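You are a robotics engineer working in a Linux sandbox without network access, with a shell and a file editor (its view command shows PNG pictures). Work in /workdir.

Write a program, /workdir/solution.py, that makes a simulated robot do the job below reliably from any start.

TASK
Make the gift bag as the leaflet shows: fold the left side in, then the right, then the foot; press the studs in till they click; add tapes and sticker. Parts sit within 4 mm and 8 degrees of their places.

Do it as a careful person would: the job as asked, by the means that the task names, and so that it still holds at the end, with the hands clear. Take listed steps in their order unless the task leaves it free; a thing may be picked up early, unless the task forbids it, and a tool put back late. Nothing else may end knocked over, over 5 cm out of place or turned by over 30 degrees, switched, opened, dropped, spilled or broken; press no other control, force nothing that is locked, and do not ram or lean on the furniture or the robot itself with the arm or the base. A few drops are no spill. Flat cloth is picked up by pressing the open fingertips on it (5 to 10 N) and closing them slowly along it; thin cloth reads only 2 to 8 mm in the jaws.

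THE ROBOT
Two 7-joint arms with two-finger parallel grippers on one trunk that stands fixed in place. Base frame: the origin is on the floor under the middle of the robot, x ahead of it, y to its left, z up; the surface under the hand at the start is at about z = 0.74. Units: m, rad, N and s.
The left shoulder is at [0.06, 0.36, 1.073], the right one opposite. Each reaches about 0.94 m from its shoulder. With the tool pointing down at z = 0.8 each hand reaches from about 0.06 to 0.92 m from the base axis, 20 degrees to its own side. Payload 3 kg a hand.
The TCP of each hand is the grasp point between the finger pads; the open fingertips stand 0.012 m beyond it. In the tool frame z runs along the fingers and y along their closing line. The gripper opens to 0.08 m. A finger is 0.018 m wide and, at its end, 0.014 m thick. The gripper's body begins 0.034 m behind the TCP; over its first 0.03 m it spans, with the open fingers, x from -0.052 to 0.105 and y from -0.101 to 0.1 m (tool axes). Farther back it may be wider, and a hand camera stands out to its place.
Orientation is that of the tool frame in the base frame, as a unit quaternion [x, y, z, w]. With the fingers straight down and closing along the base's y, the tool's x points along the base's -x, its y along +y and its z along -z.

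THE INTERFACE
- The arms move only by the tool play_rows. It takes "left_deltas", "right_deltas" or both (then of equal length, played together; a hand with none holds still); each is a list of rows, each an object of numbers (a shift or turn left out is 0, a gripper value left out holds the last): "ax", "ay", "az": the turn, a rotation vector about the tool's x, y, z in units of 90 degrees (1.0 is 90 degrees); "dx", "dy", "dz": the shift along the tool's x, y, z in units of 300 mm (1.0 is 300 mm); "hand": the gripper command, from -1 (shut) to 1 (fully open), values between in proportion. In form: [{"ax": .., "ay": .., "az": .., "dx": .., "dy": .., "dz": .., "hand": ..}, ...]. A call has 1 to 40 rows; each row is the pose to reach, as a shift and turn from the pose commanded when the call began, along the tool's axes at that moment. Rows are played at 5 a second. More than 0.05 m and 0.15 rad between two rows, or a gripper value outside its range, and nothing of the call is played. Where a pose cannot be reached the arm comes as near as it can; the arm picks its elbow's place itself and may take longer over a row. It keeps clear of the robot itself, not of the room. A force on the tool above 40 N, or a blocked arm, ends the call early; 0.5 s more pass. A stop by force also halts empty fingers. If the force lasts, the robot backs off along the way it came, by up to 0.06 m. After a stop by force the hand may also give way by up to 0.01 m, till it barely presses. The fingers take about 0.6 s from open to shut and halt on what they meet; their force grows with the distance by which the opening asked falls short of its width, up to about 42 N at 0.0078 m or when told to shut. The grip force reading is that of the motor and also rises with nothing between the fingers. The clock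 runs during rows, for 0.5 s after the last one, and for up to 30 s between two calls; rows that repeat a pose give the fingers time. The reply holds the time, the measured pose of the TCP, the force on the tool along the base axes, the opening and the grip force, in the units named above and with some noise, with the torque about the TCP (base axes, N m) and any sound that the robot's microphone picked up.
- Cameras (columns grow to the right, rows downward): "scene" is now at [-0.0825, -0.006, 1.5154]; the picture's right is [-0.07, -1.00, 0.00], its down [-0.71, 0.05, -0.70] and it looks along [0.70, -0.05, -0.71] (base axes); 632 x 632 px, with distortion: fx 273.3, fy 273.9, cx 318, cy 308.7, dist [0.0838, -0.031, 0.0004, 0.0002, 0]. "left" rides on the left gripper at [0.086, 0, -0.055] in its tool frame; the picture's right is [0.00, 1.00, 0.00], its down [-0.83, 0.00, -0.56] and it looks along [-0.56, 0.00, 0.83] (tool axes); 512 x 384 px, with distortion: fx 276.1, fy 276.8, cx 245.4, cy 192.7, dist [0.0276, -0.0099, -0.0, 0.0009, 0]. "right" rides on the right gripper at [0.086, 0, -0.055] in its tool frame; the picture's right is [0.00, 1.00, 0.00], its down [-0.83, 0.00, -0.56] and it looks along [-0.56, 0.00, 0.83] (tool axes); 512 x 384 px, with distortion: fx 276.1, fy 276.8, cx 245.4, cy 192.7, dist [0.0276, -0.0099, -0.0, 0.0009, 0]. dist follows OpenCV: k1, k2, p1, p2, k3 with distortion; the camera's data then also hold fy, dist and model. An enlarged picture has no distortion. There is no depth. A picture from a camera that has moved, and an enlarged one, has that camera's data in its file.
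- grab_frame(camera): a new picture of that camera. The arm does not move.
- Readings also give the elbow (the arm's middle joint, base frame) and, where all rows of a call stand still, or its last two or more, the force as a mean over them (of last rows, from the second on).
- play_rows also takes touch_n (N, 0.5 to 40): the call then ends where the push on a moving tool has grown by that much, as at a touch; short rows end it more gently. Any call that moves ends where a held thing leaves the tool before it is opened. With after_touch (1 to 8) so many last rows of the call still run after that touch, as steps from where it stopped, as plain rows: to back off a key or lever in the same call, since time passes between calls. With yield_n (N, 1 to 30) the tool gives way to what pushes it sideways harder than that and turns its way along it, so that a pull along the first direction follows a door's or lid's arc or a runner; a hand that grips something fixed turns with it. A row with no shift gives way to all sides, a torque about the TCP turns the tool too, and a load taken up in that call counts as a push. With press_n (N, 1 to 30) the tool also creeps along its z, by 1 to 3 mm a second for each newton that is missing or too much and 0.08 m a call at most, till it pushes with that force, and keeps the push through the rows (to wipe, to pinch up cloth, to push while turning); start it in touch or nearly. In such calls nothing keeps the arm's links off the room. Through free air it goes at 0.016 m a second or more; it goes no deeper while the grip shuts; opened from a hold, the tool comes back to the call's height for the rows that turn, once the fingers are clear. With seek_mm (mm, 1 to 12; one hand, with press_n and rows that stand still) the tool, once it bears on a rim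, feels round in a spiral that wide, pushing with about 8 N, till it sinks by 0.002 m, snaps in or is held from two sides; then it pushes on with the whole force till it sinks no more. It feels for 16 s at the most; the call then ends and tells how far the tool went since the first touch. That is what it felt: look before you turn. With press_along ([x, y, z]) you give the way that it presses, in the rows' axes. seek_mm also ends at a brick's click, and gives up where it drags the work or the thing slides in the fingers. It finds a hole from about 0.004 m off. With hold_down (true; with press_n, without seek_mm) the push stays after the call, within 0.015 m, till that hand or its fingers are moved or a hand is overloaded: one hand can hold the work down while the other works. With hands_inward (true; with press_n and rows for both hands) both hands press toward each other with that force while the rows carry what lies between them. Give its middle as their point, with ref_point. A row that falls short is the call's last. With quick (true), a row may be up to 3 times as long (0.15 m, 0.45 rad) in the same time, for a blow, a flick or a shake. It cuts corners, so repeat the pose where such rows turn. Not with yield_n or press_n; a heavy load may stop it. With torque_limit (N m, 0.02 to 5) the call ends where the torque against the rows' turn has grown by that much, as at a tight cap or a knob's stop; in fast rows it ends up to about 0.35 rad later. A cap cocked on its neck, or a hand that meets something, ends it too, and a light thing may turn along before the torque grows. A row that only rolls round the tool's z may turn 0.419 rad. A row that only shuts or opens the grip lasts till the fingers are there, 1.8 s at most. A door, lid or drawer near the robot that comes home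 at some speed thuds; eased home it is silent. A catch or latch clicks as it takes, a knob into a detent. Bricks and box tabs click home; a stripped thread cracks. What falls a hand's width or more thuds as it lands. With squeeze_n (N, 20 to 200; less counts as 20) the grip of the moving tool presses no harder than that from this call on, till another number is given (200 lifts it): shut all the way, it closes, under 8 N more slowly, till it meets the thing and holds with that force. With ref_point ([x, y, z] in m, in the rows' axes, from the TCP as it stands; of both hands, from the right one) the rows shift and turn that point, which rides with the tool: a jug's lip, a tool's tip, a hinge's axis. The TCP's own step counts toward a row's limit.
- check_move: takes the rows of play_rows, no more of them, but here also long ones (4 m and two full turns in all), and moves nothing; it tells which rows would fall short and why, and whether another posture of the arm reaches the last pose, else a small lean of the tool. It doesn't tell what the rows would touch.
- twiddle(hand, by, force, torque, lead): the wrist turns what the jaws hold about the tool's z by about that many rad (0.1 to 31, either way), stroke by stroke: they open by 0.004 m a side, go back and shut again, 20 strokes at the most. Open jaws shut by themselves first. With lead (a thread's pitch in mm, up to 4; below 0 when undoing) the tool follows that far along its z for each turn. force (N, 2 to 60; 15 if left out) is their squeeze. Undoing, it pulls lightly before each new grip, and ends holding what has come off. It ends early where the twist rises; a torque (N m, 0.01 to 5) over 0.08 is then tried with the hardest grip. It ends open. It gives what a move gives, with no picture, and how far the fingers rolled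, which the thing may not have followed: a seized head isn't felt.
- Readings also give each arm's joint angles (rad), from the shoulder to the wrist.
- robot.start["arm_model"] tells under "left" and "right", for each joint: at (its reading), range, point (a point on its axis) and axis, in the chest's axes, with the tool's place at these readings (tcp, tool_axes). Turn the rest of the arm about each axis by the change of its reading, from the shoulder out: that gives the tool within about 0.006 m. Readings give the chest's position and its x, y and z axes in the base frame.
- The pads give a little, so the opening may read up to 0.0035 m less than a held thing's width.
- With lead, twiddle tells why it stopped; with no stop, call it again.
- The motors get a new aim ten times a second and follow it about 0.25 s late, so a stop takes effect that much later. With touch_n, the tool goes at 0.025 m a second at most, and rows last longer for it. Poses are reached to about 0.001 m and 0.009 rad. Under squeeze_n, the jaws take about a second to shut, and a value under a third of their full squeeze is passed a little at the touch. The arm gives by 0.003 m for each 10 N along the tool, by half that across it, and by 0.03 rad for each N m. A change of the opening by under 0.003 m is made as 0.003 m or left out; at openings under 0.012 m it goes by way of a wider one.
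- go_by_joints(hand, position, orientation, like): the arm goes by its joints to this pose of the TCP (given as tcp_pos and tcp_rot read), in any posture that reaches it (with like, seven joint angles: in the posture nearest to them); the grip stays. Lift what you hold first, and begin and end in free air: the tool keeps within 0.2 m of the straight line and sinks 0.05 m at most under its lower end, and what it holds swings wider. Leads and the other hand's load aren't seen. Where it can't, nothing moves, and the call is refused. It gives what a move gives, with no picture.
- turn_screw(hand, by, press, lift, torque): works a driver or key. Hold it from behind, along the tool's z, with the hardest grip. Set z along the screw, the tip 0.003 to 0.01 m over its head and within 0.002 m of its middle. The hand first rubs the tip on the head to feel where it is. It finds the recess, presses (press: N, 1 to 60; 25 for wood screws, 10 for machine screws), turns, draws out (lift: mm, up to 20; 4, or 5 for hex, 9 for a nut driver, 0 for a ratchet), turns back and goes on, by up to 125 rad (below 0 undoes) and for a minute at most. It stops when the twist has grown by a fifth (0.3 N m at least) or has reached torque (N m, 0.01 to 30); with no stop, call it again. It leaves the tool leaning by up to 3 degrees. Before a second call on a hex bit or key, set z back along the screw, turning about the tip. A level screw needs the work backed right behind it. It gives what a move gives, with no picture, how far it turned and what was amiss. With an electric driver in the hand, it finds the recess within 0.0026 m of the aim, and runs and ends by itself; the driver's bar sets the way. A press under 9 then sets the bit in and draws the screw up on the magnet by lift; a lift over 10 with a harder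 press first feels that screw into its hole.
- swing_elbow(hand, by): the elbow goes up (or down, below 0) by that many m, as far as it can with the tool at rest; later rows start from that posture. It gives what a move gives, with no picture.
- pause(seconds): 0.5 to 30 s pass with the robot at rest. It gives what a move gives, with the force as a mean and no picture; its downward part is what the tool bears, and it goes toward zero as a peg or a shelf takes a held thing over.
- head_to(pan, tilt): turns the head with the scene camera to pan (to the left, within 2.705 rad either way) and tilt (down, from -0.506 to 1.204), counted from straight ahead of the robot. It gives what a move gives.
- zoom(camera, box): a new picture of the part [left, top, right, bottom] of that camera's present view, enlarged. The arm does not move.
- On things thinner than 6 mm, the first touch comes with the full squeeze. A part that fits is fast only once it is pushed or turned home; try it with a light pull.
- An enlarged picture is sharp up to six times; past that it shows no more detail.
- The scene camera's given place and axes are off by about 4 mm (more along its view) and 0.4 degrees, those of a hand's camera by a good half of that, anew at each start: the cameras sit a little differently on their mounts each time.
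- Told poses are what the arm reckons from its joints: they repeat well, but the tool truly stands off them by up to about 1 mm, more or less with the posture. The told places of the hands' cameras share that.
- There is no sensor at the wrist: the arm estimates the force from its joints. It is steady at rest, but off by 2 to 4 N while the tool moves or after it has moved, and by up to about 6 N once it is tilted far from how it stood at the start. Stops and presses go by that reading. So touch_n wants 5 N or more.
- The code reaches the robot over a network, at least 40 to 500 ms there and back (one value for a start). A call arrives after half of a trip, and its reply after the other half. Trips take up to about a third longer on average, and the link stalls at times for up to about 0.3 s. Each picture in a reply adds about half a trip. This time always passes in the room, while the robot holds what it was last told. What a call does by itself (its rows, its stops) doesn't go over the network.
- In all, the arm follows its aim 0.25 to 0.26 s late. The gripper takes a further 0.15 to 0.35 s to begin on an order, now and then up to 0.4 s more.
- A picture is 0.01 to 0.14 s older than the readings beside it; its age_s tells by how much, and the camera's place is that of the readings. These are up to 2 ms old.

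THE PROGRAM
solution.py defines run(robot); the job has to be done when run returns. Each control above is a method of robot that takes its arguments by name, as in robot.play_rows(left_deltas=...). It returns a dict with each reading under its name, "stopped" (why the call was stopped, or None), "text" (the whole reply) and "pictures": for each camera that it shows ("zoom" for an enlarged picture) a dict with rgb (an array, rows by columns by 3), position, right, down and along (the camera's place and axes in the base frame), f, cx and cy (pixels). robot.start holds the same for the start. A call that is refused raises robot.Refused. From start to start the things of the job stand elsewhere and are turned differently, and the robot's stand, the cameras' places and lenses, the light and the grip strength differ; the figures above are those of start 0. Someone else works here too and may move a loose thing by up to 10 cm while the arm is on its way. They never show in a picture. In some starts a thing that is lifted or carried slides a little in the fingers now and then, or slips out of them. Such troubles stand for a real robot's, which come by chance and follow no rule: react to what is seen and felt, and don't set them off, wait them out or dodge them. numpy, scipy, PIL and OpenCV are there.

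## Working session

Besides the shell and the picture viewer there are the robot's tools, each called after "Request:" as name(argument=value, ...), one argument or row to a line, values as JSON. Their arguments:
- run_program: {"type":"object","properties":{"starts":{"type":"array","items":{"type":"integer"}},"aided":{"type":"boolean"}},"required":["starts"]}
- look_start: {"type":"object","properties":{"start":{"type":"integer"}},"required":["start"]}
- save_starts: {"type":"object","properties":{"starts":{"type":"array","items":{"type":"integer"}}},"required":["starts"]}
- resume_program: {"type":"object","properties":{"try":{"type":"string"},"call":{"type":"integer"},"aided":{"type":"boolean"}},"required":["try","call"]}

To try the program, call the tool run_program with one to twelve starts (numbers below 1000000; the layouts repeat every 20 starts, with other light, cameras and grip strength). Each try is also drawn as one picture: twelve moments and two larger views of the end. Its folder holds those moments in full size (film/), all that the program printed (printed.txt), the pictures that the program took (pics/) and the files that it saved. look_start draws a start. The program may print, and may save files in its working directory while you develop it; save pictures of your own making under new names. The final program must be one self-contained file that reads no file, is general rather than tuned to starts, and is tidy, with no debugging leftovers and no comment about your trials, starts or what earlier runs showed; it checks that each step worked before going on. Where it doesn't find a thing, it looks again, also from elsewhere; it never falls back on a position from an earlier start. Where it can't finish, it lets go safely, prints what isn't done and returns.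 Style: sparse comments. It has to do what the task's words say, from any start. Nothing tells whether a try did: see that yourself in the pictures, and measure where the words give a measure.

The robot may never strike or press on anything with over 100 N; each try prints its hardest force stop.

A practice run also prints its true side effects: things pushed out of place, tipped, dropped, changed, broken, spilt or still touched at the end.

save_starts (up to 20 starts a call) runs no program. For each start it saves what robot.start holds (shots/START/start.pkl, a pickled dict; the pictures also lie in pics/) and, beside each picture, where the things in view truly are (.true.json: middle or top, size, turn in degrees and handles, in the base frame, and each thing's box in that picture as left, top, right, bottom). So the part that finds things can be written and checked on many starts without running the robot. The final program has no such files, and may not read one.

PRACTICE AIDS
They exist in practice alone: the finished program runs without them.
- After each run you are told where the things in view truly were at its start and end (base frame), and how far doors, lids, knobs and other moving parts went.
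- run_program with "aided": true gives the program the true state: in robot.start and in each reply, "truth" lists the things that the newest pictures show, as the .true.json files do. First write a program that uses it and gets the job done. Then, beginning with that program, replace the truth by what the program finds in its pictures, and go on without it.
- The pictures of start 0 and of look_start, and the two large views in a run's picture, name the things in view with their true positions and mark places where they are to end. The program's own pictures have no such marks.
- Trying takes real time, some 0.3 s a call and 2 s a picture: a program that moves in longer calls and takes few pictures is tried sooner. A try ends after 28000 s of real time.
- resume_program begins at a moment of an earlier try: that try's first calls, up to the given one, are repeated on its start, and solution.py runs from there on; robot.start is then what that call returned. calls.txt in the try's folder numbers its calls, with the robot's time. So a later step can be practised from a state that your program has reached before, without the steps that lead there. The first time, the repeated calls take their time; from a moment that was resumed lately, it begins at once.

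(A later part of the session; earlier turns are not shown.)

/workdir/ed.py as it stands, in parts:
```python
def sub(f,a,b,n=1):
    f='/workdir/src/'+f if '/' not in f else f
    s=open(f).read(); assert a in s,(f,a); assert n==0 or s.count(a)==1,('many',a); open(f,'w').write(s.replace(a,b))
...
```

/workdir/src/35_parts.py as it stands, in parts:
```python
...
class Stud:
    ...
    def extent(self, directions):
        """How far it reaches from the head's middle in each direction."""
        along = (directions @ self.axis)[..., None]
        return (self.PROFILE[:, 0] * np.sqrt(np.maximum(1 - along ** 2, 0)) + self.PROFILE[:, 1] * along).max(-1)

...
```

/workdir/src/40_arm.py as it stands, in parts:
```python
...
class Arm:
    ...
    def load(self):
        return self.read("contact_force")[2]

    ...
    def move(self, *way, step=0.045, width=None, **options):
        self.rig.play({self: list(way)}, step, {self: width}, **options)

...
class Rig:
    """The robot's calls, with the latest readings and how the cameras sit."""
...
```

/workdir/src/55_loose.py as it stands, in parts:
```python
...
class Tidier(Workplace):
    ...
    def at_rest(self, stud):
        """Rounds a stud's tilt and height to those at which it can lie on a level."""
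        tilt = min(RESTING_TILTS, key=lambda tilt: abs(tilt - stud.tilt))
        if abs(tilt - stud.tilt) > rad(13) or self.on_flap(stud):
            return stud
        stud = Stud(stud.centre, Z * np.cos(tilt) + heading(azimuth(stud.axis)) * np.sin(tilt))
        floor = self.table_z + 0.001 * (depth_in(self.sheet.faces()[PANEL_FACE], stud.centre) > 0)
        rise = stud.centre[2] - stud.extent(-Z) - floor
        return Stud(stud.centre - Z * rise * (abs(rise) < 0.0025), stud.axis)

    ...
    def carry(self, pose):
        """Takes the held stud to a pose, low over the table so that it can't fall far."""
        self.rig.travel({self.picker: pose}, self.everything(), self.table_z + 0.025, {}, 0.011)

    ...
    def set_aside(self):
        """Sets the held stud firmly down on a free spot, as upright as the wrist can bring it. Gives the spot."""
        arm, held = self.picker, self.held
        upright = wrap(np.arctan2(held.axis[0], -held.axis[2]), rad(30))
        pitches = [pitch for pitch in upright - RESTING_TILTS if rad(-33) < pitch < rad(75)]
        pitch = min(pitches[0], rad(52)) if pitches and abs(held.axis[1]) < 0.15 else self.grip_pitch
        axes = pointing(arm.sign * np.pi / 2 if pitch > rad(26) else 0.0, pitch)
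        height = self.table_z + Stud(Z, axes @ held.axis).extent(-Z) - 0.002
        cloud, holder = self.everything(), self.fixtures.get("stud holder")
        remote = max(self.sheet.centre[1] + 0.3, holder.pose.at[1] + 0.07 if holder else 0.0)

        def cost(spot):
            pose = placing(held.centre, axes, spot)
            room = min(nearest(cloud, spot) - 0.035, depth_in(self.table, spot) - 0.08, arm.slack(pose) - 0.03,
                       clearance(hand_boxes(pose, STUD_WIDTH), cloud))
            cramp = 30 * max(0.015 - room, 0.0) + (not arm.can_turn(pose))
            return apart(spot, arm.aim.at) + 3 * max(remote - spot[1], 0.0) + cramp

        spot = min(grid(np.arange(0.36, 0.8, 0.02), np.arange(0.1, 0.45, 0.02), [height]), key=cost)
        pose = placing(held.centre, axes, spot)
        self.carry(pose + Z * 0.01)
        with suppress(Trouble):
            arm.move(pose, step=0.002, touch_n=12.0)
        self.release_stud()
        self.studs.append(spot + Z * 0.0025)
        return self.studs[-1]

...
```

```bash
cd /workdir && sed -n 32,38p runs/126_start167/calls.txt | cut -c1-400; sed -n 288,296p runs/126_start163/calls.txt | cut -c1-300; grep -A14 "292 493 >rec" runs/126_start163/log.txt | cut -c1-200; ls runs/126_start163/film; cat src/80_tapes.py
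```

```text
32 52.9 s play_rows
33 58.6 s play_rows
34 58.8 s grab_frame
35 60.4 s play_rows
36 61.6 s play_rows
37 63.2 s play_rows
38 65.6 s play_rows
288 482.7 s play_rows
289 486.2 s play_rows
290 488.4 s play_rows
291 488.5 s grab_frame
292 492.6 s play_rows
293 495.4 s play_rows
294 495.7 s zoom
295 501.9 s play_rows
296 502.0 s grab_frame
00_0s.png
01_24s.png
02_63s.png
03_91s.png
04_120s.png
05_171s.png
06_219s.png
07_311s.png
08_384s.png
09_473s.png
10_658s.png
11_703s.png


# ---------------------------------------------------------------- the tapes and the sticker

PINCH = (0, 0, 0.016)
# While a strip is laid, its pinched joint goes round its far end: degrees of the strip and of the hand's roll.
LAY_SWEEP = ((64, 28), (55, 24), (46, 12), (32, 8), (21, 10), (11, 12))
BAG_TOP = 0.0033
PEEL_WIDTH, PEEL_ROLL, FIRST_GAP = 0.04, rad(40), 0.013


def pinching(label, strip, angle, width):
    """The pose in which the lower pad bears a strip's free end, bent up till it makes that angle with the fingers."""
    tab, axes = label.length / 3, pointing(azimuth(strip.axes[:, 1]), roll=PEEL_ROLL)
    shut = placing(PINCH, axes, strip.world((-tab / 2, 0, 0)))
    return shut + axes @ (0, tab * np.sin(rad(angle)) - width / 2, tab * (1 - np.cos(rad(angle))))


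def beneath(label, strip):
    """The pose from which the lower pad rises under a strip's free end without shoving the strip along."""
    rise = label.length / 3 * (np.cos(PEEL_ROLL) - np.sin(rad(20))) / np.sin(PEEL_ROLL)
    return pinching(label, strip, 20, PEEL_WIDTH) + Z * -(rise + 0.004)


class Labeller(StudSetter):
    """Peels the tapes and the sticker off their holder and lays them on the bag."""

    def __init__(self, robot):
        super().__init__(robot)
        self.laid, self.flaws = [], []

    def find_strip(self, label):
        """A strip's pose on the holder, x leading away from its free end. If the head sees none, the hand looks."""
        rack = self.fixtures["tape holder"].pose + Z * RACK_TOP
        for view in chain([self.overview], self.looks(self.right, rack.at, 0.3, (0.0, 1.2), width=WIDE)):
            score, strip = find_label(view, label, rack.at, azimuth(rack.axes[:, 0]), 0.08, 0.001)
            if score > 0.15:
                return strip if rack.local(strip.at)[0] < 0 else Pose(strip.at, strip.axes @ turn(Z * np.pi))
        raise Trouble(f"no {label.name} is on the holder")

    def lay_poses(self, label, joint, free):
        """The hand's way for a strip whose last `free` metres hang from a joint, a pose in the tool's axes."""
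        far_end = self.sheet.at(label.length / 2, label.v, BAG_TOP)
        return [placing(joint.at, pointing(self.sheet.yaw + np.pi / 2, roll=roll) @ joint.axes.T,
                        far_end + 0.99 * free * (Z * np.sin(angle) - self.sheet.u * np.cos(angle)))
                for angle, roll in rad(LAY_SWEEP)]

    def pinning(self, label, slack=0.0):
        """The pose and opening in which the outer finger bears on a strip's far end and the inner one keeps it taut."""
        width, roll = 2 * label.length / 3 - 0.0215 + 1.65 * slack, rad(-14)
        spot = self.sheet.at((width + 0.014) * np.cos(roll) - label.length / 6 - 0.0055 - slack, label.v, BAG_TOP)
        return placing((0, -width / 2 - 0.014, TIP), pointing(self.sheet.yaw + np.pi / 2, roll=roll), spot), width

    def label_needs(self, label, clutter=NO_POINTS):
        way = self.lay_poses(label, Pose(PINCH, np.eye(3)), 2 * label.length / 3)
        hands = [(self.right, pose, 0.05) for pose in (way[0], way[3], way[-1], self.pinning(label)[0])]
        supports = np.array([self.sheet.at(u, v) for u in (-0.05, 0.07) for v in (min(label.v, 0.0) - 0.035, 0.09)])
        return [self.sheet], hands, supports, clutter

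    def peel(self, label):
        """Pinches the free end of a strip and peels it off the holder."""
        self.survey()
        arm, strip = self.right, self.find_strip(label)
        hand = surface(hand_boxes(beneath(label, strip), PEEL_WIDTH), 0.02)
        self.make_room(lambda: self.label_needs(label, hand))
        yaw = azimuth(strip.axes[:, 1])
        for view in self.looks(arm, strip.at, 0.2, (yaw, yaw - 1.2), width=PEEL_WIDTH):
            score, strip = find_label(view, label, strip.at, yaw - np.pi / 2, 0.02, 0.0004)
            if score > 0.2:
                break
        else:
            raise Trouble(f"the {label.name} isn't where it was")
        under = beneath(label, strip)
        outside = under + strip.axes[:, 0] * -0.005
        above = outside + outside.axes[:, 2] * -0.035
        self.travel(arm, above, PEEL_WIDTH, 0.08)
        arm.move(outside, step=0.012)
        arm.move(under, pinching(label, strip, 20, PEEL_WIDTH), step=0.0025)
        widths = np.linspace(PEEL_WIDTH, 2 * label.length / 3 * np.sin(rad(20)), 9)
        arm.move(*[pinching(label, strip, 20, width) for width in widths], width=widths)
        self.carrying.add(arm)
        arm.move(pinching(label, strip, 0, 0.0), width=0.0)
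        if arm.width > 0.004:
            self.carrying.clear()
            arm.grip(PEEL_WIDTH)
            arm.move(under, outside, above, step=0.005)
            raise Trouble(f"the {label.name} is wedged between the fingers")
        arm.move(*[arm.aim + strip.axes @ shift for shift in ((0, 0, 0.008), (0.005, 0, 0.02), (0.01, 0, 0.06))],
                 step=0.005)

    def show_strip(self):
        """Holds the strip up over bare table. Gives the other hand's view of it."""
        cloud, axes = self.everything(), pointing(roll=rad(-40))

        def showing(backdrop):
            return placing(0.03 * Z, axes, backdrop + axes[:, 1] * 0.22)

        def room(backdrop):
            return min(nearest(cloud, backdrop), depth_in(self.table, backdrop),
                       clearance(hand_boxes(showing(backdrop), 0.0), cloud))

        pose = showing(max(grid(np.arange(0.34, 0.59, 0.04), np.arange(-0.36, 0.0, 0.04), [self.table_z]), key=room))
        self.travel(self.right, pose, 0.0, 0.13)
        watching = placing(CAMERA.world(0.33 * Z), pointing(-np.pi / 2, rad(-16)), pose.world(0.03 * Z))
        self.rig.travel({self.left: watching}, cloud, self.table_z + 0.1, {self.left: WIDE})
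        return self.picture("left", rings(pose.world(0.03 * Z), 0.04))

    def hanging(self, label):
        """Sees how a strip hangs from the fingers. Gives its first free joint and the length beyond that."""
        view, length, pose = self.show_strip(), label.length, self.right.pose
        # Seen from the plane between the pads, the strip lies level.
        plane = Pose(pose.at, pose.axes[:, [2, 0, 1]])
        view.eye = Pose(plane.local(view.eye.at), plane.axes.T @ view.eye.axes)
        expected = X * (PINCH[2] + length / 6)
        score, strip = view.find(view.foreign * view.strip, [label_corners(label)], expected, 0.0, 0.02, 0.6, 0.0003)
        if score < 0.15:
            self.carrying.clear()
            raise Trouble(f"the {label.name} isn't in the fingers")
        free = 2 * length / 3 if strip.world(X * -length / 6)[0] > TIP - 0.001 else length / 3
        along, across, _ = strip.world(X * (length / 2 - free))
        return Pose((across, 0, along), turn(Y * azimuth(strip.axes[:, 0]))), free

    def landing_miss(self, label):
        """How far along the bag a strip's far end rests from its place; it slides there till it lies flat."""
        end = np.array([self.sheet.at(label.length / 2, label.v + part * label.width, BAG_TOP)
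                        for part in np.linspace(-0.4, 0.35, 11)])
        view = self.picture("right", rings(end.mean(0), 0.04))
        return view.edge_miss(view.strip, end, self.sheet.u)

    def lay(self, label):
        """Takes a strip, sets its hanging end down and lays the rest after it."""
        arm = self.right
        if label in self.laid:
            return
        if arm not in self.carrying:
            self.peel(label)
        self.make_room(lambda: self.label_needs(label))
        self.refit(list(self.looks(arm, self.sheet.at(0, -0.01), 0.26, [0.0])))
        poses = self.lay_poses(label, *self.hanging(label))
        self.travel(arm, poses[0] + Z * 0.02, low=0.11)
        self.confirm_sheet(arm)
        arm.move(*poses[:4], step=0.004)
        for _ in range(3):
            miss = self.landing_miss(label)
            poses = [pose + self.sheet.u * -miss for pose in poses]
            if abs(miss) < 0.001:
                break
            arm.move(poses[3], step=0.003)
        arm.move(*poses[3:], step=0.003)
        self.carrying.clear()
        self.laid.append(label)
        self.let_go(label)

    def let_go(self, label):
        """Opens the jaws a little. Then one finger holds the far end down while the other leaves the glue."""
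        arm = self.right
        arm.grip(FIRST_GAP)
        # The glued finger either draws the strip and the bag along, or bends the strip open.
        pose, width = self.pinning(label, FIRST_GAP / 2 * ramp(self.landing_miss(label), -0.0045, 0.0))
        way = between(arm.aim, [pose], 0.004)
        widths = np.linspace(FIRST_GAP, width, len(way) + 1)[1:]
        arm.move(*way, *[pose + Z * -depth for depth in (0.002, 0.004, 0.0055)], width=widths)
        arm.move(arm.aim, arm.aim + arm.aim.axes[:, 1] * 0.02, step=0.002, width=width + 0.004 * np.arange(1, 11))
        arm.move(arm.aim + Z * 0.05, step=0.004)

    def label_error(self, label):
        """A strip's pose on the bag and how far it is from its place (m, rad)."""
        for view in self.looks(self.right, self.sheet.at(0, label.v / 2), 0.26, (0.0, 1.2), width=WIDE):
            sheet, share = find_sheet(view, [self.sheet], 0.06, 0.24)
            place = sheet.at(0, label.v, 0.003)
            score, strip = find_label(view, label, place, sheet.yaw, 0.025, 0.0005)
            if share > 0.45 and score > 0.2:
                self.sheet = sheet
                return strip, apart(strip.at, place), abs(wrap(azimuth(strip.axes[:, 0]) - sheet.yaw))
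        raise Trouble(f"the {label.name} isn't on the bag")

    def smooth(self, label):
        """Checks where a strip lies and presses it down all along."""
        strip, offset, twist = self.label_error(label)
        arm, axes = self.right, pointing(azimuth(strip.axes[:, 1]))
        spots = [placing(Z * TIP, axes, strip.world(X * part * label.length / 3)) for part in (1, 0, -1)]
        self.travel(arm, spots[0] + Z * 0.03, 0.0)
        arm.move(*[spot + Z * rise for spot in spots for rise in (0.008, -0.004, -0.004, -0.004, 0.008)], step=0.004)
        arm.move(arm.aim + Z * 0.05)
        if offset > 0.004 or twist > rad(8):
            self.flaws.append(f"the {label.name} lies {1000 * offset:.0f} mm and {deg(twist):.0f} degrees off")
```

```bash
cd /workdir && ls runs/126_start163/pics | awk -F_ '{print}' | sed -n '150,185p' | tr '\n' ' '; grep -n "" runs/126_start163/log.txt | sed -n '/laying the first tape/,/second tape/p' | cut -c1-160 | head -40
```

```text
324_right.png 332_right.json 332_right.png 336_zoom.json 336_zoom.png 339_right.json 339_right.png 342_zoom.json 342_zoom.png 345_right.json 345_right.png 347_zoom.json 347_zoom.png 348_right.json 348_right.png 350_right.json 350_right.png 352_zoom.json 352_zoom.png 353_right.json 353_right.png 354_right.json 354_right.png 356_right.json 356_right.png 359_right.json 359_right.png 361_right.json 361_right.png 363_right.json 363_right.png 369_zoom.json 369_zoom.png 373_right.json 373_right.png 382_right.json 116: 278   462 >attempt laying the first tape
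117: 281   468  survey S(0.502 0.095 -91) err [ 1.6 -0.2  0.2] -0.2 ang [180. 180. 180.] true ['', '', ''] studs [] fix 3
118: 281   468  find_strip [ 368.  -168.   785.1] -103
119: 281   468  free_shift [0. 0. 0.] cost 0.000 room 0.029
120: 289   486  peel w 0.0000
121: 289   486  free_shift [0. 0. 0.] cost 0.000 room 0.029
122: 291   488  refit S(0.500 0.095 -91) err [ 0.4 -0.4  0.3] -0.2 ang [180. 180. 180.] true ['179.6', '179.7', '179.6']
123:   ! 292 [] stopped in row 10 (right hand): the arm was blocked (forearm on something outside); the commanded pose is now the measured one
124: 292   493 >recover 
125: 293   495 >recover 
126: 294   495  survey S(0.502 0.095 -91) err [ 1.8 -0.   0.3] -0.2 ang [180. 180. 180.] true ['', '', ''] studs [] fix 3
127: 294   495  free_shift [0. 0. 0.] cost 0.000 room 0.029
128: 296   502  refit S(0.500 0.095 -91) err [ 0.3 -0.3  0.3] -0.3 ang [180. 180. 180.] true ['179.6', '179.7', '179.6']
129: 299   510  hanging x -0.1 p 2.5 skew 0.9 free 40
130: 304   520  landing_miss -0.3  b[0 0] [11  1 25] -1/44 |
131: 309   524  landing_miss -5.7  b[-5  0] [ 8  1 17] 0/10 |
132:ST 2N b[1 0] [ 7  1 18] -1/14 | 2N b[-5  0] [ 8  1 17] 0/10 | 10N b[-6  1] [ 9  1 15] 1/11 | 9N b[-3  2] [-2  1  3] 1/0 | up b[-4  1] [-2  2  4] 1/0 |
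133: 317   535 >attempt smoothing the first tape
134: 319   537  label_error seen [ -1.5 -34.5] 1.4 true [(array([ -2.4, -33. ,   4. ]), 1.0)]
135: 322   550 >attempt laying the second tape
```

View /workdir/runs/126_start163/film/09_473s.png

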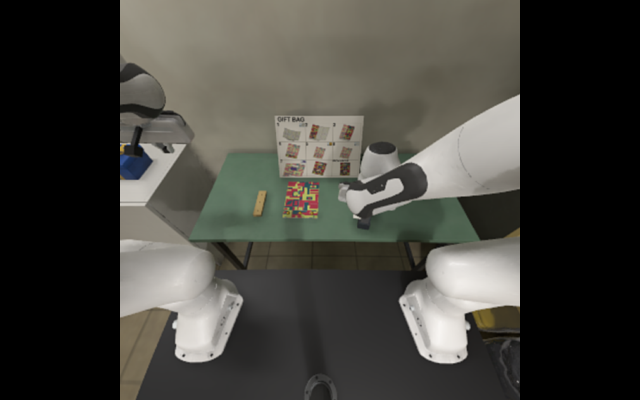

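```bash
cd /workdir && cat > dev/el.py <<'E'
def run(robot):
    for k in ('right_tcp_pos','right_elbow','right_joint angles','left_elbow'): print(k,robot.start.get(k))
    r=robot.head_to(pan=-0.9,tilt=0.5)
    for k in ('right_tcp_pos','right_tcp_rot','right_elbow','right_joint angles'): print(k,r.get(k))
    r=robot.grab_frame(camera='scene')
    print([(t['name'],t['centre'],t.get('size')) for t in r['truth']])
E
cp dev/el.py solution.py; grep -l "blocked" runs/*/printed.txt runs/*/log.txt 2>/dev/null | head -20
```

```text
runs/126_start163/printed.txt
runs/126_start163/log.txt
```

Request:
resume_program(
  try="126_start163",
  call=292,
  aided=true,
)

```text
start 163: the program ran to its end; ended at 494 s after 2 calls; force stops 1, the hardest at 40 N; side effects: seam tape is still touched; picture: runs/127_start163/film.png
truly, at the start (base frame, m): printed sheet middle [0.49, 0.015, 0.74], turned -109.0 degrees; white tape strip middle [0.368, -0.167, 0.785], turned -102.0 degrees; white tape strip middle [0.426, -0.18, 0.785], turned -102.0 degrees; purple sticker middle [0.49, -0.191, 0.786], turned -102.0 degrees; gold press stud middle [0.315, 0.262, 0.747], turned 33.0 degrees; gold press stud middle [0.36, 0.357, 0.747], turned 167.0 degrees; gold press stud middle [0.327, 0.165, 0.747], turned 81.0 degrees; printed sheet right flap middle [0.45, -0.102, 0.756], turned to 19.7 degrees (shut 180.0, open 0.0); tape strip holder middle [0.427, -0.2, 0.762], turned -102.0 degrees; leaflet middle [0.736, 0.011, 0.873], turned -90.0 degrees; stud holder middle [0.468, 0.29, 0.748], turned -90.0 degrees; printed sheet foot flap middle [0.369, 0.058, 0.751], turned to 32.0 degrees (shut 180.0, open 0.0); printed sheet left flap middle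 [0.532, 0.131, 0.756], turned to 19.7 degrees (shut 180.0, open 0.0)
truly, at the end (base frame, m): printed sheet middle [0.5, 0.095, 0.74], turned -91.0 degrees; white tape strip middle [0.571, -0.179, 0.884], turned 92.0 degrees; white tape strip middle [0.426, -0.18, 0.785], turned -102.0 degrees; purple sticker middle [0.49, -0.191, 0.786], turned -102.0 degrees; gold press stud middle [0.41, 0.042, 0.749], turned 169.0 degrees; tape strip holder middle [0.427, -0.2, 0.762], turned -102.0 degrees; leaflet middle [0.736, 0.011, 0.873], turned -90.0 degrees; printed sheet right flap middle [0.5, 0.061, 0.744], turned to 179.7 degrees (shut 180.0, open 0.0); printed sheet left flap middle [0.502, 0.129, 0.742], turned to 179.6 degrees (shut 180.0, open 0.0); printed sheet foot flap middle [0.41, 0.097, 0.745], turned to 179.6 degrees (shut 180.0, open 0.0); stud holder middle [0.468, 0.29, 0.748], turned -90.0 degrees
truly, parts that move: printed sheet right flap turns from 180 (shut) to 0 (open) degrees: 19.7 at the start, 19.6 to 180.3 on the way, 179.7 at the end; printed sheet foot flap turns from 180 (shut) to 0 (open) degrees: 32 at the start, 32 to 180.3 on the way, 179.6 at the end; printed sheet left flap turns from 180 (shut) to 0 (open) degrees: 19.7 at the start, 18.1 to 180.3 on the way, 179.6 at the end
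right_tcp_pos [0.5711, -0.1939, 0.9059]
right_elbow [0.2359, -0.5689, 1.2518]
right_joint angles [-1.164, 0.901, 1.295, 2.342, -0.384, 0.515, 0.309]
left_elbow [-0.0481, 0.4028, 1.378]
right_tcp_pos [0.5711, -0.1928, 0.9065]
right_tcp_rot [-0.008, 0.945, 0.327, 0.003]
right_elbow [0.237, -0.569, 1.2518]
right_joint angles [-1.164, 0.901, 1.297, 2.342, -0.386, 0.515, 0.311]
[('printed sheet', [0.5, 0.095, 0.74], [0.16, 0.22, 0.001]), ('white tape strip', [0.571, -0.179, 0.884], [0.06, 0.019, 0.0]), ('white tape strip', [0.426, -0.18, 0.785], [0.06, 0.019, 0.0]), ('purple sticker', [0.49, -0.191, 0.786], [0.052, 0.03, 0.0]), ('gold press stud', [0.41, 0.042, 0.749], [0.014, 0.014, 0.014]), ('tape strip holder', [0.427, -0.2, 0.762], [0.05, 0.19, 0.045]), ('leaflet', [0.736, 0.011, 0.873], [0.42, 0.193, 0.265]), ('printed sheet right flap', [0.5, 0.061, 0.744], None), ('printed sheet left flap', [0.502, 0.129, 0.742], None), ('printed sheet foot flap', [0.41, 0.097, 0.745], None), ('stud holder', [0.468, 0.29, 0.748], [0.036, 0.14, 0.016])]
```

```bash
cd /workdir && ls runs/127_start163/pics runs/127_start163/film | tail -24
```

```text
runs/127_start163/film:
00_0s.png
01_27s.png
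02_57s.png
03_84s.png
04_110s.png
05_142s.png
06_171s.png
07_219s.png
08_274s.png
09_345s.png
10_426s.png
11_494s.png

runs/127_start163/pics:
336_scene.json
336_scene.png
```

View /workdir/runs/127_start163/film.png

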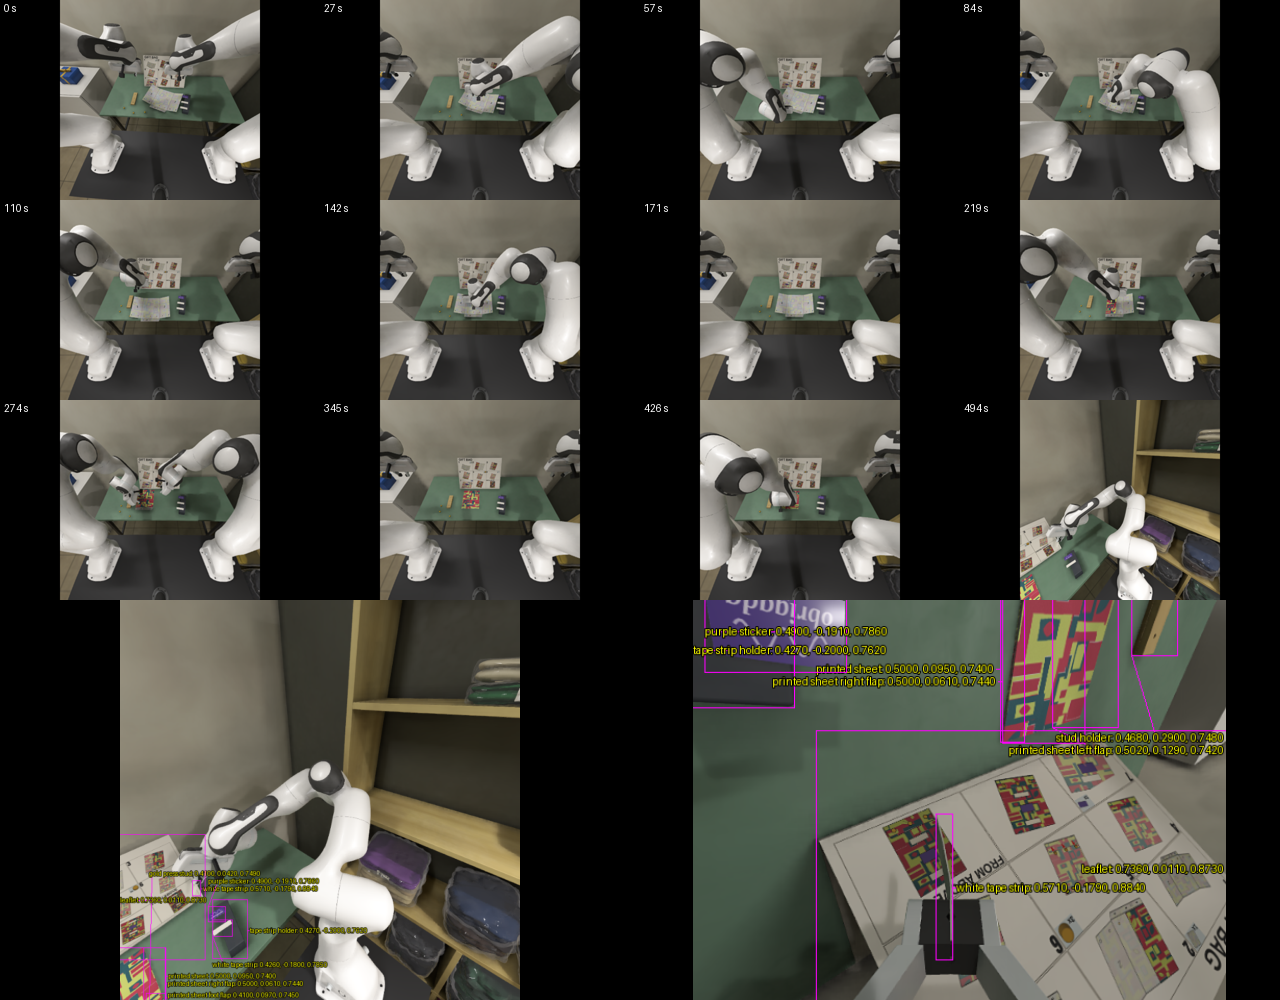

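```bash
cd /workdir && ls shots | tr '\n' ' '; python3 - <<'E'
import glob,json,collections
seen=collections.defaultdict(dict)
for f in glob.glob('shots/*/pics/*.true.json')+glob.glob('shots/*/*.true.json')+glob.glob('runs/*/pics/*.true.json'):
    import re
    m=re.search(r'shots/(\d+)|start(\d+)',f); s=int(m.group(1) or m.group(2))
    d=json.load(open(f)); d=d if isinstance(d,list) else d.get('things',d)
    for t in d:
        if not re.search('sheet|tape|stud|sticker|leaflet',t['name']): seen[s%20].setdefault(t['name'],set()).add(tuple(t['centre']))
for k in sorted(seen): print(k,{n:sorted(v)[:2] for n,v in seen[k].items()})
E
```

```text
0 1 10 11 12 13 14 15 16 17 18 19 2 3 4 5 6 7 8 9 
```

View /workdir/runs/127_start163/pics/336_scene.png

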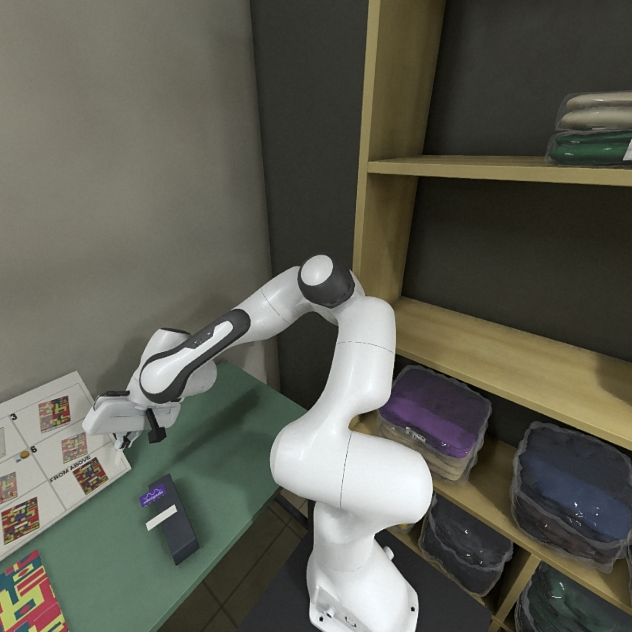

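```bash
cd /workdir && python3 - <<'E'
import glob,re,numpy as np
o={}
for f in sorted(glob.glob('runs/1[12]*/states.txt')):
    s=int(re.search(r'start(\d+)',f).group(1))
    st=eval(open(f).readline()); t=np.array(st['table'])
    o.setdefault(s%20,[]).append((s,t[:,0].min().round(2),t[:,0].max().round(2),t[:,1].min().round(2),t[:,1].max().round(2)))
for k in sorted(o): print(k,[tuple(map(float,q)) for q in o[k][-2:]])
E
ls shots/0 shots/0/pics; python3 - <<'E'
import pickle
d=pickle.load(open('/workdir/shots/0/start.pkl','rb')); print(d['arm_model']['right'])
E
```

```text
0 [(140.0, 0.54, 1.1, -0.61, 0.6), (160.0, 0.53, 1.09, -0.61, 0.59)]
1 [(121.0, 0.29, 0.84, -0.75, 0.45), (161.0, 0.28, 0.84, -0.76, 0.45)]
2 [(102.0, 0.24, 0.81, -0.75, 0.47), (162.0, 0.24, 0.79, -0.76, 0.45)]
3 [(143.0, 0.29, 0.84, -0.66, 0.54), (163.0, 0.29, 0.83, -0.65, 0.55)]
4 [(144.0, 0.39, 0.95, -0.65, 0.55), (164.0, 0.38, 0.93, -0.64, 0.56)]
5 [(145.0, 0.24, 0.8, -0.64, 0.56), (165.0, 0.25, 0.8, -0.65, 0.55)]
6 [(146.0, 0.29, 0.84, -0.69, 0.51), (166.0, 0.29, 0.85, -0.7, 0.51)]
7 [(147.0, 0.24, 0.78, -0.65, 0.54), (167.0, 0.24, 0.8, -0.65, 0.56)]
8 [(148.0, 0.53, 1.09, -0.7, 0.5), (168.0, 0.53, 1.09, -0.69, 0.51)]
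9 [(149.0, 0.24, 0.79, -0.66, 0.55), (169.0, 0.24, 0.8, -0.64, 0.55)]
10 [(150.0, 0.25, 0.8, -0.65, 0.55), (170.0, 0.23, 0.79, -0.64, 0.56)]
11 [(151.0, 0.29, 0.83, -0.68, 0.51), (171.0, 0.28, 0.83, -0.7, 0.51)]
12 [(132.0, 0.33, 0.88, -0.7, 0.5), (152.0, 0.34, 0.9, -0.71, 0.51)]
13 [(133.0, 0.29, 0.83, -0.75, 0.45), (153.0, 0.29, 0.84, -0.75, 0.45)]
15 [(135.0, 0.25, 0.8, -0.65, 0.56), (155.0, 0.24, 0.78, -0.64, 0.55)]
16 [(136.0, 0.24, 0.78, -0.7, 0.5), (156.0, 0.24, 0.79, -0.7, 0.5)]
17 [(137.0, 0.24, 0.8, -0.75, 0.44), (157.0, 0.25, 0.8, -0.76, 0.45)]
18 [(138.0, 0.29, 0.85, -0.7, 0.5), (158.0, 0.29, 0.84, -0.7, 0.5)]
19 [(139.0, 0.34, 0.89, -0.75, 0.45), (159.0, 0.33, 0.89, -0.76, 0.45)]
shots/0:
pics
start.pkl

shots/0/pics:
000_left.json
000_left.png
000_left.true.json
000_right.json
000_right.png
000_right.true.json
000_scene.json
000_scene.png
000_scene.true.json
{'at': [0.19687, 0.13579, 0.07906, 1.88338, -0.011, 1.12294, 0.2803], 'range': [[-2.86234, 2.86234], [-1.72788, 1.72788], [-2.86234, 2.86234], [0.10472, 3.03687], [-2.86234, 2.86234], [-0.57596, 3.12414], [-3.64774, 2.07694]], 'point': [[0.06, -0.36, 0.0], [0.06, -0.36, 0.0], [0.102, -0.3516, 0.3131], [0.1806, -0.3293, 0.302], [0.5478, -0.2246, 0.21], [0.5478, -0.2246, 0.21], [0.6323, -0.2002, 0.103]], 'axis': [[0.0, 0.0, 1.0], [-0.1957, 0.9807, 0.0], [0.1328, 0.0265, 0.9908], [-0.2717, 0.9623, 0.0107], [0.8662, 0.2494, -0.4331], [-0.2764, 0.9611, 0.0007], [-0.0003, 0.0007, -1.0]], 'slides': [False, False, False, False, False, False, False], 'tcp': [0.6323, -0.2001, 0.003], 'tool_axes': [[-1.0, 0.0004, 0.0003], [0.0004, 1.0, 0.0007], [-0.0003, 0.0007, -1.0]]}
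```

```bash
cd /workdir && cat > /tmp/e.py <<'E'
from ed import *
sub('55_loose.py',".extent(-Z) - 0.002",".extent(-Z)")
sub('55_loose.py',"""self.studs.append(spot + Z * 0.0025)""","""self.studs.append(spot)""")
sub('55_loose.py',"""        self.carry(pose + Z * 0.01)
        with suppress(Trouble):
            arm.move(pose, step=0.002, touch_n=12.0)""","""        self.carry(pose + Z * 0.009)
        with suppress(Trouble):
            arm.move(pose + Z * -0.005, step=0.0015, touch_n=7.0)""")
sub('55_loose.py',"Sets the held stud firmly down","Sets the held stud down")
E
./py.sh /tmp/e.py; cat > dev/elbow.py <<'E'
import sys as _sys
ELB=open('elbow.txt','w')
_call2=Rig.call
def call2(self,name,**k):
    r=_call2(self,name,**k)
    if 'right_elbow' in r:
        f=_sys._getframe(1); names=[]
        while f:
            if f.f_code.co_name not in('call2','play','move','g','<module>','run','make','attempt','<genexpr>','mv','lg','ss','rs'): names.append(f.f_code.co_name)
            f=f.f_back
        print(repr((self.n,name,names[:6],r['right_elbow'],r['right_joint angles'],r['right_tcp_pos'],r['left_elbow'],r['left_joint angles'],r['left_tcp_pos'])),file=ELB,flush=True)
    return r
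Rig.call=call2
E
./build.sh dev/hooks.py dev/stat.py dev/elbow.py
```

```text
1933 solution.py
```

Request:
run_program(
  starts=[180,183,184,185,190,199],
  aided=true,
)

```text
start 180: the program ran to its end; ended at 814 s after 463 calls; force stops 0; side effects: none; picture: runs/128_start180/film.png
truly, at the start (base frame, m): printed sheet middle [0.708, 0.084, 0.74], turned -99.0 degrees; white tape strip middle [0.639, -0.302, 0.785], turned -66.0 degrees; white tape strip middle [0.694, -0.278, 0.785], turned -66.0 degrees; purple sticker middle [0.753, -0.25, 0.786], turned -66.0 degrees; gold press stud middle [0.689, 0.266, 0.747], turned 38.0 degrees; gold press stud middle [0.815, 0.303, 0.747], turned 67.0 degrees; gold press stud middle [0.645, 0.16, 0.748], turned -151.0 degrees; printed sheet right flap middle [0.69, -0.038, 0.756], turned to 19.7 degrees (shut 180.0, open 0.0); printed sheet foot flap middle [0.581, 0.104, 0.751], turned to 32.0 degrees (shut 180.0, open 0.0); tape strip holder middle [0.707, -0.294, 0.762], turned -66.0 degrees; printed sheet left flap middle [0.728, 0.206, 0.756], turned to 19.7 degrees (shut 180.0, open 0.0); stud holder middle [0.718, 0.34, 0.748], turned -90.0 degrees
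truly, at the end (base frame, m): printed sheet middle [0.658, -0.028, 0.74], turned -91.0 degrees; white tape strip middle [0.624, -0.027, 0.744], turned -90.0 degrees; white tape strip middle [0.739, -0.027, 0.744], turned -90.0 degrees; purple sticker middle [0.681, -0.027, 0.744], turned -91.0 degrees; gold press stud middle [0.569, -0.027, 0.749], turned 38.0 degrees; gold press stud middle [0.569, -0.082, 0.749], turned 83.0 degrees; gold press stud middle [0.57, 0.028, 0.749], turned 140.0 degrees; bagged purple dress middle [0.304, -0.764, 0.845], turned 90.0 degrees
truly, parts that move: printed sheet right flap turns from 180 (shut) to 0 (open) degrees: 19.7 at the start, 19.1 to 180.3 on the way, 179.7 at the end; printed sheet foot flap turns from 180 (shut) to 0 (open) degrees: 32 at the start, 32 to 180.3 on the way, 179.6 at the end; printed sheet left flap turns from 180 (shut) to 0 (open) degrees: 19.7 at the start, 19.6 to 180.3 on the way, 179.6 at the end
setting stud 2: the stud doesn't click
The gift bag is made.

start 183: the program ran to its end; ended at 836 s after 409 calls; force stops 0; side effects: none; picture: runs/128_start183/film.png
truly, at the start (base frame, m): printed sheet middle [0.49, 0.015, 0.74], turned -110.0 degrees; white tape strip middle [0.368, -0.167, 0.785], turned -102.0 degrees; white tape strip middle [0.426, -0.18, 0.785], turned -102.0 degrees; purple sticker middle [0.49, -0.192, 0.786], turned -102.0 degrees; gold press stud middle [0.315, 0.262, 0.747], turned 33.0 degrees; gold press stud middle [0.36, 0.357, 0.747], turned 167.0 degrees; gold press stud middle [0.327, 0.165, 0.747], turned 81.0 degrees; stud holder middle [0.468, 0.29, 0.748], turned -90.0 degrees; printed sheet left flap middle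 [0.532, 0.131, 0.756], turned to 19.7 degrees (shut 180.0, open 0.0); printed sheet foot flap middle [0.369, 0.058, 0.751], turned to 32.0 degrees (shut 180.0, open 0.0); leaflet middle [0.736, 0.011, 0.873], turned -90.0 degrees; tape strip holder middle [0.427, -0.201, 0.762], turned -102.0 degrees; printed sheet right flap middle [0.45, -0.102, 0.756], turned to 19.7 degrees (shut 180.0, open 0.0)
truly, at the end (base frame, m): printed sheet middle [0.503, 0.102, 0.74], turned -92.0 degrees; white tape strip middle [0.47, 0.105, 0.744], turned -92.0 degrees; white tape strip middle [0.585, 0.099, 0.744], turned -92.0 degrees; purple sticker middle [0.526, 0.101, 0.744], turned -92.0 degrees; gold press stud middle [0.414, 0.105, 0.749], turned 30.0 degrees; gold press stud middle [0.412, 0.05, 0.749], turned 166.0 degrees; gold press stud middle [0.416, 0.16, 0.749], turned 79.0 degrees; stud holder middle [0.468, 0.29, 0.748], turned -90.0 degrees; tape strip holder middle [0.427, -0.201, 0.762], turned -102.0 degrees
truly, parts that move: printed sheet left flap turns from 180 (shut) to 0 (open) degrees: 19.7 at the start, 18.1 to 180.3 on the way, 179.6 at the end; printed sheet foot flap turns from 180 (shut) to 0 (open) degrees: 32 at the start, 32 to 180.3 on the way, 179.6 at the end; printed sheet right flap turns from 180 (shut) to 0 (open) degrees: 19.7 at the start, 19.6 to 180.3 on the way, 179.7 at the end
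The gift bag is made.

start 184: the program ran to its end; ended at 626 s after 329 calls; force stops 0; side effects: none; picture: runs/128_start184/film.png
truly, at the start (base frame, m): printed sheet middle [0.562, 0.043, 0.74], turned -88.0 degrees; white tape strip middle [0.464, -0.299, 0.785], turned -120.0 degrees; white tape strip middle [0.516, -0.329, 0.785], turned -120.0 degrees; purple sticker middle [0.573, -0.36, 0.786], turned -120.0 degrees; gold press stud middle [0.484, 0.315, 0.747], turned 121.0 degrees; gold press stud middle [0.643, 0.352, 0.747], turned 152.0 degrees; gold press stud middle [0.661, 0.234, 0.747], turned -44.0 degrees; stud holder middle [0.568, 0.29, 0.748], turned -90.0 degrees; printed sheet left flap middle [0.559, 0.166, 0.756], turned to 19.7 degrees (shut 180.0, open 0.0); printed sheet right flap middle [0.569, -0.081, 0.756], turned to 19.7 degrees (shut 180.0, open 0.0); printed sheet foot flap middle [0.435, 0.038, 0.751], turned to 32.0 degrees (shut 180.0, open 0.0); tape strip holder middle [0.51, -0.349, 0.762], turned -120.0 degrees; leaflet middle [0.826, -0.001, 0.873], turned -90.0 degrees
truly, at the end (base frame, m): printed sheet middle [0.555, 0.048, 0.74], turned -86.0 degrees; white tape strip middle [0.638, 0.054, 0.744], turned -86.0 degrees; white tape strip middle [0.523, 0.047, 0.744], turned -86.0 degrees; purple sticker middle [0.579, 0.051, 0.744], turned -86.0 degrees; gold press stud middle [0.466, 0.042, 0.749], turned 139.0 degrees; gold press stud middle [0.462, 0.097, 0.749], turned 156.0 degrees; gold press stud middle [0.47, -0.013, 0.749], turned -114.0 degrees; tape strip holder middle [0.51, -0.349, 0.762], turned -120.0 degrees; stud holder middle [0.568, 0.29, 0.748],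 turned -90.0 degrees
truly, parts that move: printed sheet left flap turns from 180 (shut) to 0 (open) degrees: 19.7 at the start, 19.7 to 180.3 on the way, 179.6 at the end; printed sheet right flap turns from 180 (shut) to 0 (open) degrees: 19.7 at the start, 19.7 to 180.3 on the way, 179.7 at the end; printed sheet foot flap turns from 180 (shut) to 0 (open) degrees: 32 at the start, 32 to 180.3 on the way, 179.6 at the end
The gift bag is made.

start 185: the program ran to its end; ended at 503 s after 325 calls; force stops 0; side effects: none; picture: runs/128_start185/film.png
truly, at the start (base frame, m): printed sheet middle [0.414, 0.028, 0.74], turned -110.0 degrees; white tape strip middle [0.368, -0.285, 0.785], turned -121.0 degrees; white tape strip middle [0.42, -0.316, 0.785], turned -121.0 degrees; purple sticker middle [0.477, -0.348, 0.786], turned -121.0 degrees; gold press stud middle [0.486, 0.223, 0.747], turned -7.0 degrees; gold press stud middle [0.314, 0.187, 0.747], turned -20.0 degrees; gold press stud middle [0.348, 0.225, 0.747], turned 177.0 degrees; printed sheet left flap middle [0.458, 0.143, 0.756], turned to 19.7 degrees (shut 180.0, open 0.0); leaflet middle [0.681, 0.124, 0.873], turned -92.0 degrees; stud holder middle [0.418, 0.29, 0.748], turned -90.0 degrees; tape strip holder middle [0.414, -0.336, 0.762], turned -121.0 degrees; printed sheet right flap middle [0.373, -0.089, 0.756], turned to 19.7 degrees (shut 180.0, open 0.0); printed sheet foot flap middle [0.294, 0.072, 0.751], turned to 32.0 degrees (shut 180.0, open 0.0)
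truly, at the end (base frame, m): printed sheet middle [0.449, 0.045, 0.74], turned -89.0 degrees; white tape strip middle [0.414, 0.046, 0.744], turned -89.0 degrees; white tape strip middle [0.528, 0.047, 0.744], turned -89.0 degrees; purple sticker middle [0.471, 0.045, 0.744], turned -89.0 degrees; gold press stud middle [0.361, -0.012, 0.749], turned -7.0 degrees; gold press stud middle [0.36, 0.043, 0.749], turned -19.0 degrees; gold press stud middle [0.359, 0.098, 0.749], turned 178.0 degrees; tape strip holder middle [0.414, -0.335, 0.762], turned -121.0 degrees; stud holder middle [0.418, 0.29, 0.748], turned -90.0 degrees
truly, parts that move: printed sheet left flap turns from 180 (shut) to 0 (open) degrees: 19.7 at the start, 19.7 to 180.3 on the way, 179.6 at the end; printed sheet right flap turns from 180 (shut) to 0 (open) degrees: 19.7 at the start, 18.9 to 180.3 on the way, 179.7 at the end; printed sheet foot flap turns from 180 (shut) to 0 (open) degrees: 32 at the start, 32 to 180.3 on the way, 179.6 at the end
The gift bag is made.

start 190: the program ran to its end; ended at 670 s after 384 calls; force stops 0; side effects: none; picture: runs/128_start190/film.png
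truly, at the start (base frame, m): printed sheet middle [0.393, 0.0, 0.74], turned -97.0 degrees; white tape strip middle [0.37, -0.305, 0.785], turned -98.0 degrees; white tape strip middle [0.43, -0.313, 0.785], turned -98.0 degrees; purple sticker middle [0.494, -0.32, 0.786], turned -98.0 degrees; gold press stud middle [0.249, 0.082, 0.747], turned -14.0 degrees; gold press stud middle [0.483, 0.331, 0.747], turned 76.0 degrees; gold press stud middle [0.387, 0.356, 0.747], turned -164.0 degrees; stud holder middle [0.418, 0.29, 0.748], turned -90.0 degrees; printed sheet right flap middle [0.38, -0.123, 0.756], turned to 19.7 degrees (shut 180.0, open 0.0); tape strip holder middle [0.432, -0.334, 0.762], turned -98.0 degrees; leaflet middle [0.681, 0.042, 0.873], turned -91.0 degrees; printed sheet left flap middle [0.409, 0.123, 0.756], turned to 19.7 degrees (shut 180.0, open 0.0); printed sheet foot flap middle [0.266, 0.016, 0.751], turned to 32.0 degrees (shut 180.0, open 0.0)
truly, at the end (base frame, m): printed sheet middle [0.45, 0.036, 0.74], turned -94.0 degrees; white tape strip middle [0.415, 0.038, 0.744], turned -94.0 degrees; white tape strip middle [0.53, 0.03, 0.744], turned -94.0 degrees; purple sticker middle [0.472, 0.035, 0.744], turned -94.0 degrees; gold press stud middle [0.357, -0.014, 0.749], turned -12.0 degrees; gold press stud middle [0.361, 0.041, 0.749], turned -172.0 degrees; gold press stud middle [0.364, 0.096, 0.749], turned -169.0 degrees; tape strip holder middle [0.432, -0.334, 0.762], turned -98.0 degrees; stud holder middle [0.418, 0.29, 0.748], turned -90.0 degrees
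truly, parts that move: printed sheet right flap turns from 180 (shut) to 0 (open) degrees: 19.7 at the start, 19.6 to 180.3 on the way, 179.7 at the end; printed sheet left flap turns from 180 (shut) to 0 (open) degrees: 19.7 at the start, 19.7 to 180.3 on the way, 179.6 at the end; printed sheet foot flap turns from 180 (shut) to 0 (open) degrees: 32 at the start, 32 to 180.3 on the way, 179.6 at the end
setting stud 1: the stud has gone
The gift bag is made.

start 199: the program ran to its end; ended at 836 s after 458 calls; force stops 1, the hardest at 82 N; side effects: none; picture: runs/128_start199/film.png
truly, at the start (base frame, m): printed sheet middle [0.522, -0.186, 0.74], turned -81.0 degrees; white tape strip middle [0.537, -0.45, 0.785], turned -66.0 degrees; white tape strip middle [0.592, -0.425, 0.785], turned -66.0 degrees; purple sticker middle [0.65, -0.396, 0.786], turned -66.0 degrees; gold press stud middle [0.521, -0.114, 0.748], turned -52.0 degrees; gold press stud middle [0.579, 0.007, 0.747], turned 65.0 degrees; printed sheet foot flap middle [0.396, -0.207, 0.751], turned to 32.0 degrees (shut 180.0, open 0.0); printed sheet right flap middle [0.543, -0.308, 0.756], turned to 19.6 degrees (shut 180.0, open 0.0); tape strip holder middle [0.605, -0.441, 0.762], turned -66.0 degrees; stud holder middle [0.518, 0.19, 0.748], turned -90.0 degrees; printed sheet left flap middle [0.503, -0.064, 0.756], turned to 19.6 degrees (shut 180.0, open 0.0); leaflet middle [0.777, -0.127, 0.873], turned -91.0 degrees
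truly, at the end (base frame, m): printed sheet middle [0.476, -0.06, 0.74], turned -86.0 degrees; white tape strip middle [0.555, -0.054, 0.744], turned -86.0 degrees; white tape strip middle [0.44, -0.063, 0.744], turned -85.0 degrees; purple sticker middle [0.5, -0.059, 0.744], turned -86.0 degrees; gold press stud middle [0.383, -0.012, 0.749], turned 49.0 degrees; gold press stud middle [0.387, -0.067, 0.749], turned 87.0 degrees; gold press stud middle [0.391, -0.122, 0.749], turned 153.0 degrees; tape strip holder middle [0.605, -0.441, 0.762], turned -66.0 degrees
truly, parts that move: printed sheet foot flap turns from 180 (shut) to 0 (open) degrees: 32 at the start, 32 to 180.3 on the way, 179.6 at the end; printed sheet right flap turns from 180 (shut) to 0 (open) degrees: 19.6 at the start, 19.6 to 180.3 on the way, 179.7 at the end; printed sheet left flap turns from 180 (shut) to 0 (open) degrees: 19.6 at the start, 19.2 to 180.3 on the way, 179.6 at the end
laying the first tape: stopped in row 1 (right hand): the force on the tool passed its limit at 82 N (the readings are from after the stop); the commanded pose is now the measured one
laying the first tape: go_by_joints was refused: it found no way there; nothing moved
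The gift bag is made.
```

```bash
cd /workdir; grep -B6 -A8 -E "!.*(passed its limit|blocked)" runs/128_start199/log.txt | sed -E 's/ +/ /g' | cut -c1-200; cat > elb.py <<'E'
import sys,glob,collections
for d in sorted(glob.glob('runs/%s*'%sys.argv[1])):
    R=[eval(l) for l in open(d+'/elbow.txt')]
    w=collections.defaultdict(lambda:(0,))
    for n,name,fs,e,j,t,le,lj,lt in R:
        k='/'.join([f for f in fs if f not in('travel','viewpoints','call')][:2])
        if -e[1]>w[k][0]: w[k]=(round(-e[1],3),round(e[0],2),round(e[2],2),n)
    print(d[5:],[(k,v) for k,v in sorted(w.items(),key=lambda kv:-kv[1][0]) if v[0]>0.47][:9],'left max',max(r[6][1] for r in R))
E
python3 elb.py 128
```

```text
 ! 330 ['heard: snap'] None
 331 587 push_home True
 332 588 >attempt laying the first tape
 335 594 survey S(0.471 -0.065 -89) err [ 2.3 -0.6 0.1] -0.3 ang [180. 180. 180.] true ['', '', ''] studs [] fix 3
 335 594 find_strip [ 593. -425. 785.] -64
 335 594 free_shift [0. 0. 0.] cost 0.000 room 0.052
 ! 342 [] stopped in row 1 (right hand): the force on the tool passed its limit at 82 N (the readings are from after the stop); the commanded pose is now the measured one
 342 610 >recover 
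 344 614 >recover 
 345 614 survey S(0.471 -0.065 -89) err [ 2.3 -0.6 0.1] -0.3 ang [180. 180. 180.] true ['', '', ''] studs [] fix 3
 345 614 free_shift [0. 0. 0.] cost 0.000 room 0.053
 347 619 refit S(0.470 -0.064 -89) err [0.6 0.1 0.2] -0.2 ang [180. 179. 180.] true ['179.6', '179.7', '179.6']
 350 626 hanging x -1.6 p 2.2 skew 0.9 free 40
 355 637 landing_miss -0.0 b[ 0 -1] [11 -1 24] 1/43 |
 360 642 landing_miss 0.7 b[ 0 -1] [ 5 -1 17] 0/17 |
128_start180 [('park/survey', (0.524, -0.06, 1.33, 350))] left max 0.509
128_start183 [('show_strip/hanging', (0.486, 0.23, 1.32, 343)), ('park/lay', (0.486, 0.23, 1.32, 346))] left max 0.5659
128_start184 [('park/survey', (0.479, -0.06, 1.35, 133)), ('grip/pick', (0.479, -0.06, 1.35, 148)), ('lift/pick', (0.479, -0.06, 1.35, 149)), ('grip/release_stud', (0.479, -0.06, 1.35, 158)), ('lift/release_stud', (0.479, -0.06, 1.35, 159)), ('is_folded/finish_flap', (0.479, -0.06, 1.35, 136)), ('examine/fetch_stud', (0.479, -0.06, 1.35, 140)), ('pick/fetch_stud', (0.479, -0.06, 1.35, 144)), ('carry/set_stud', (0.479, -0.06, 1.35, 150))] left max 0.5439
128_start185 [] left max 0.593
128_start190 [] left max 0.6563
128_start199 [('park/recover', (0.539, -0.06, 1.32, 456)), ('park/survey', (0.517, -0.06, 1.33, 414))] left max 0.529
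```

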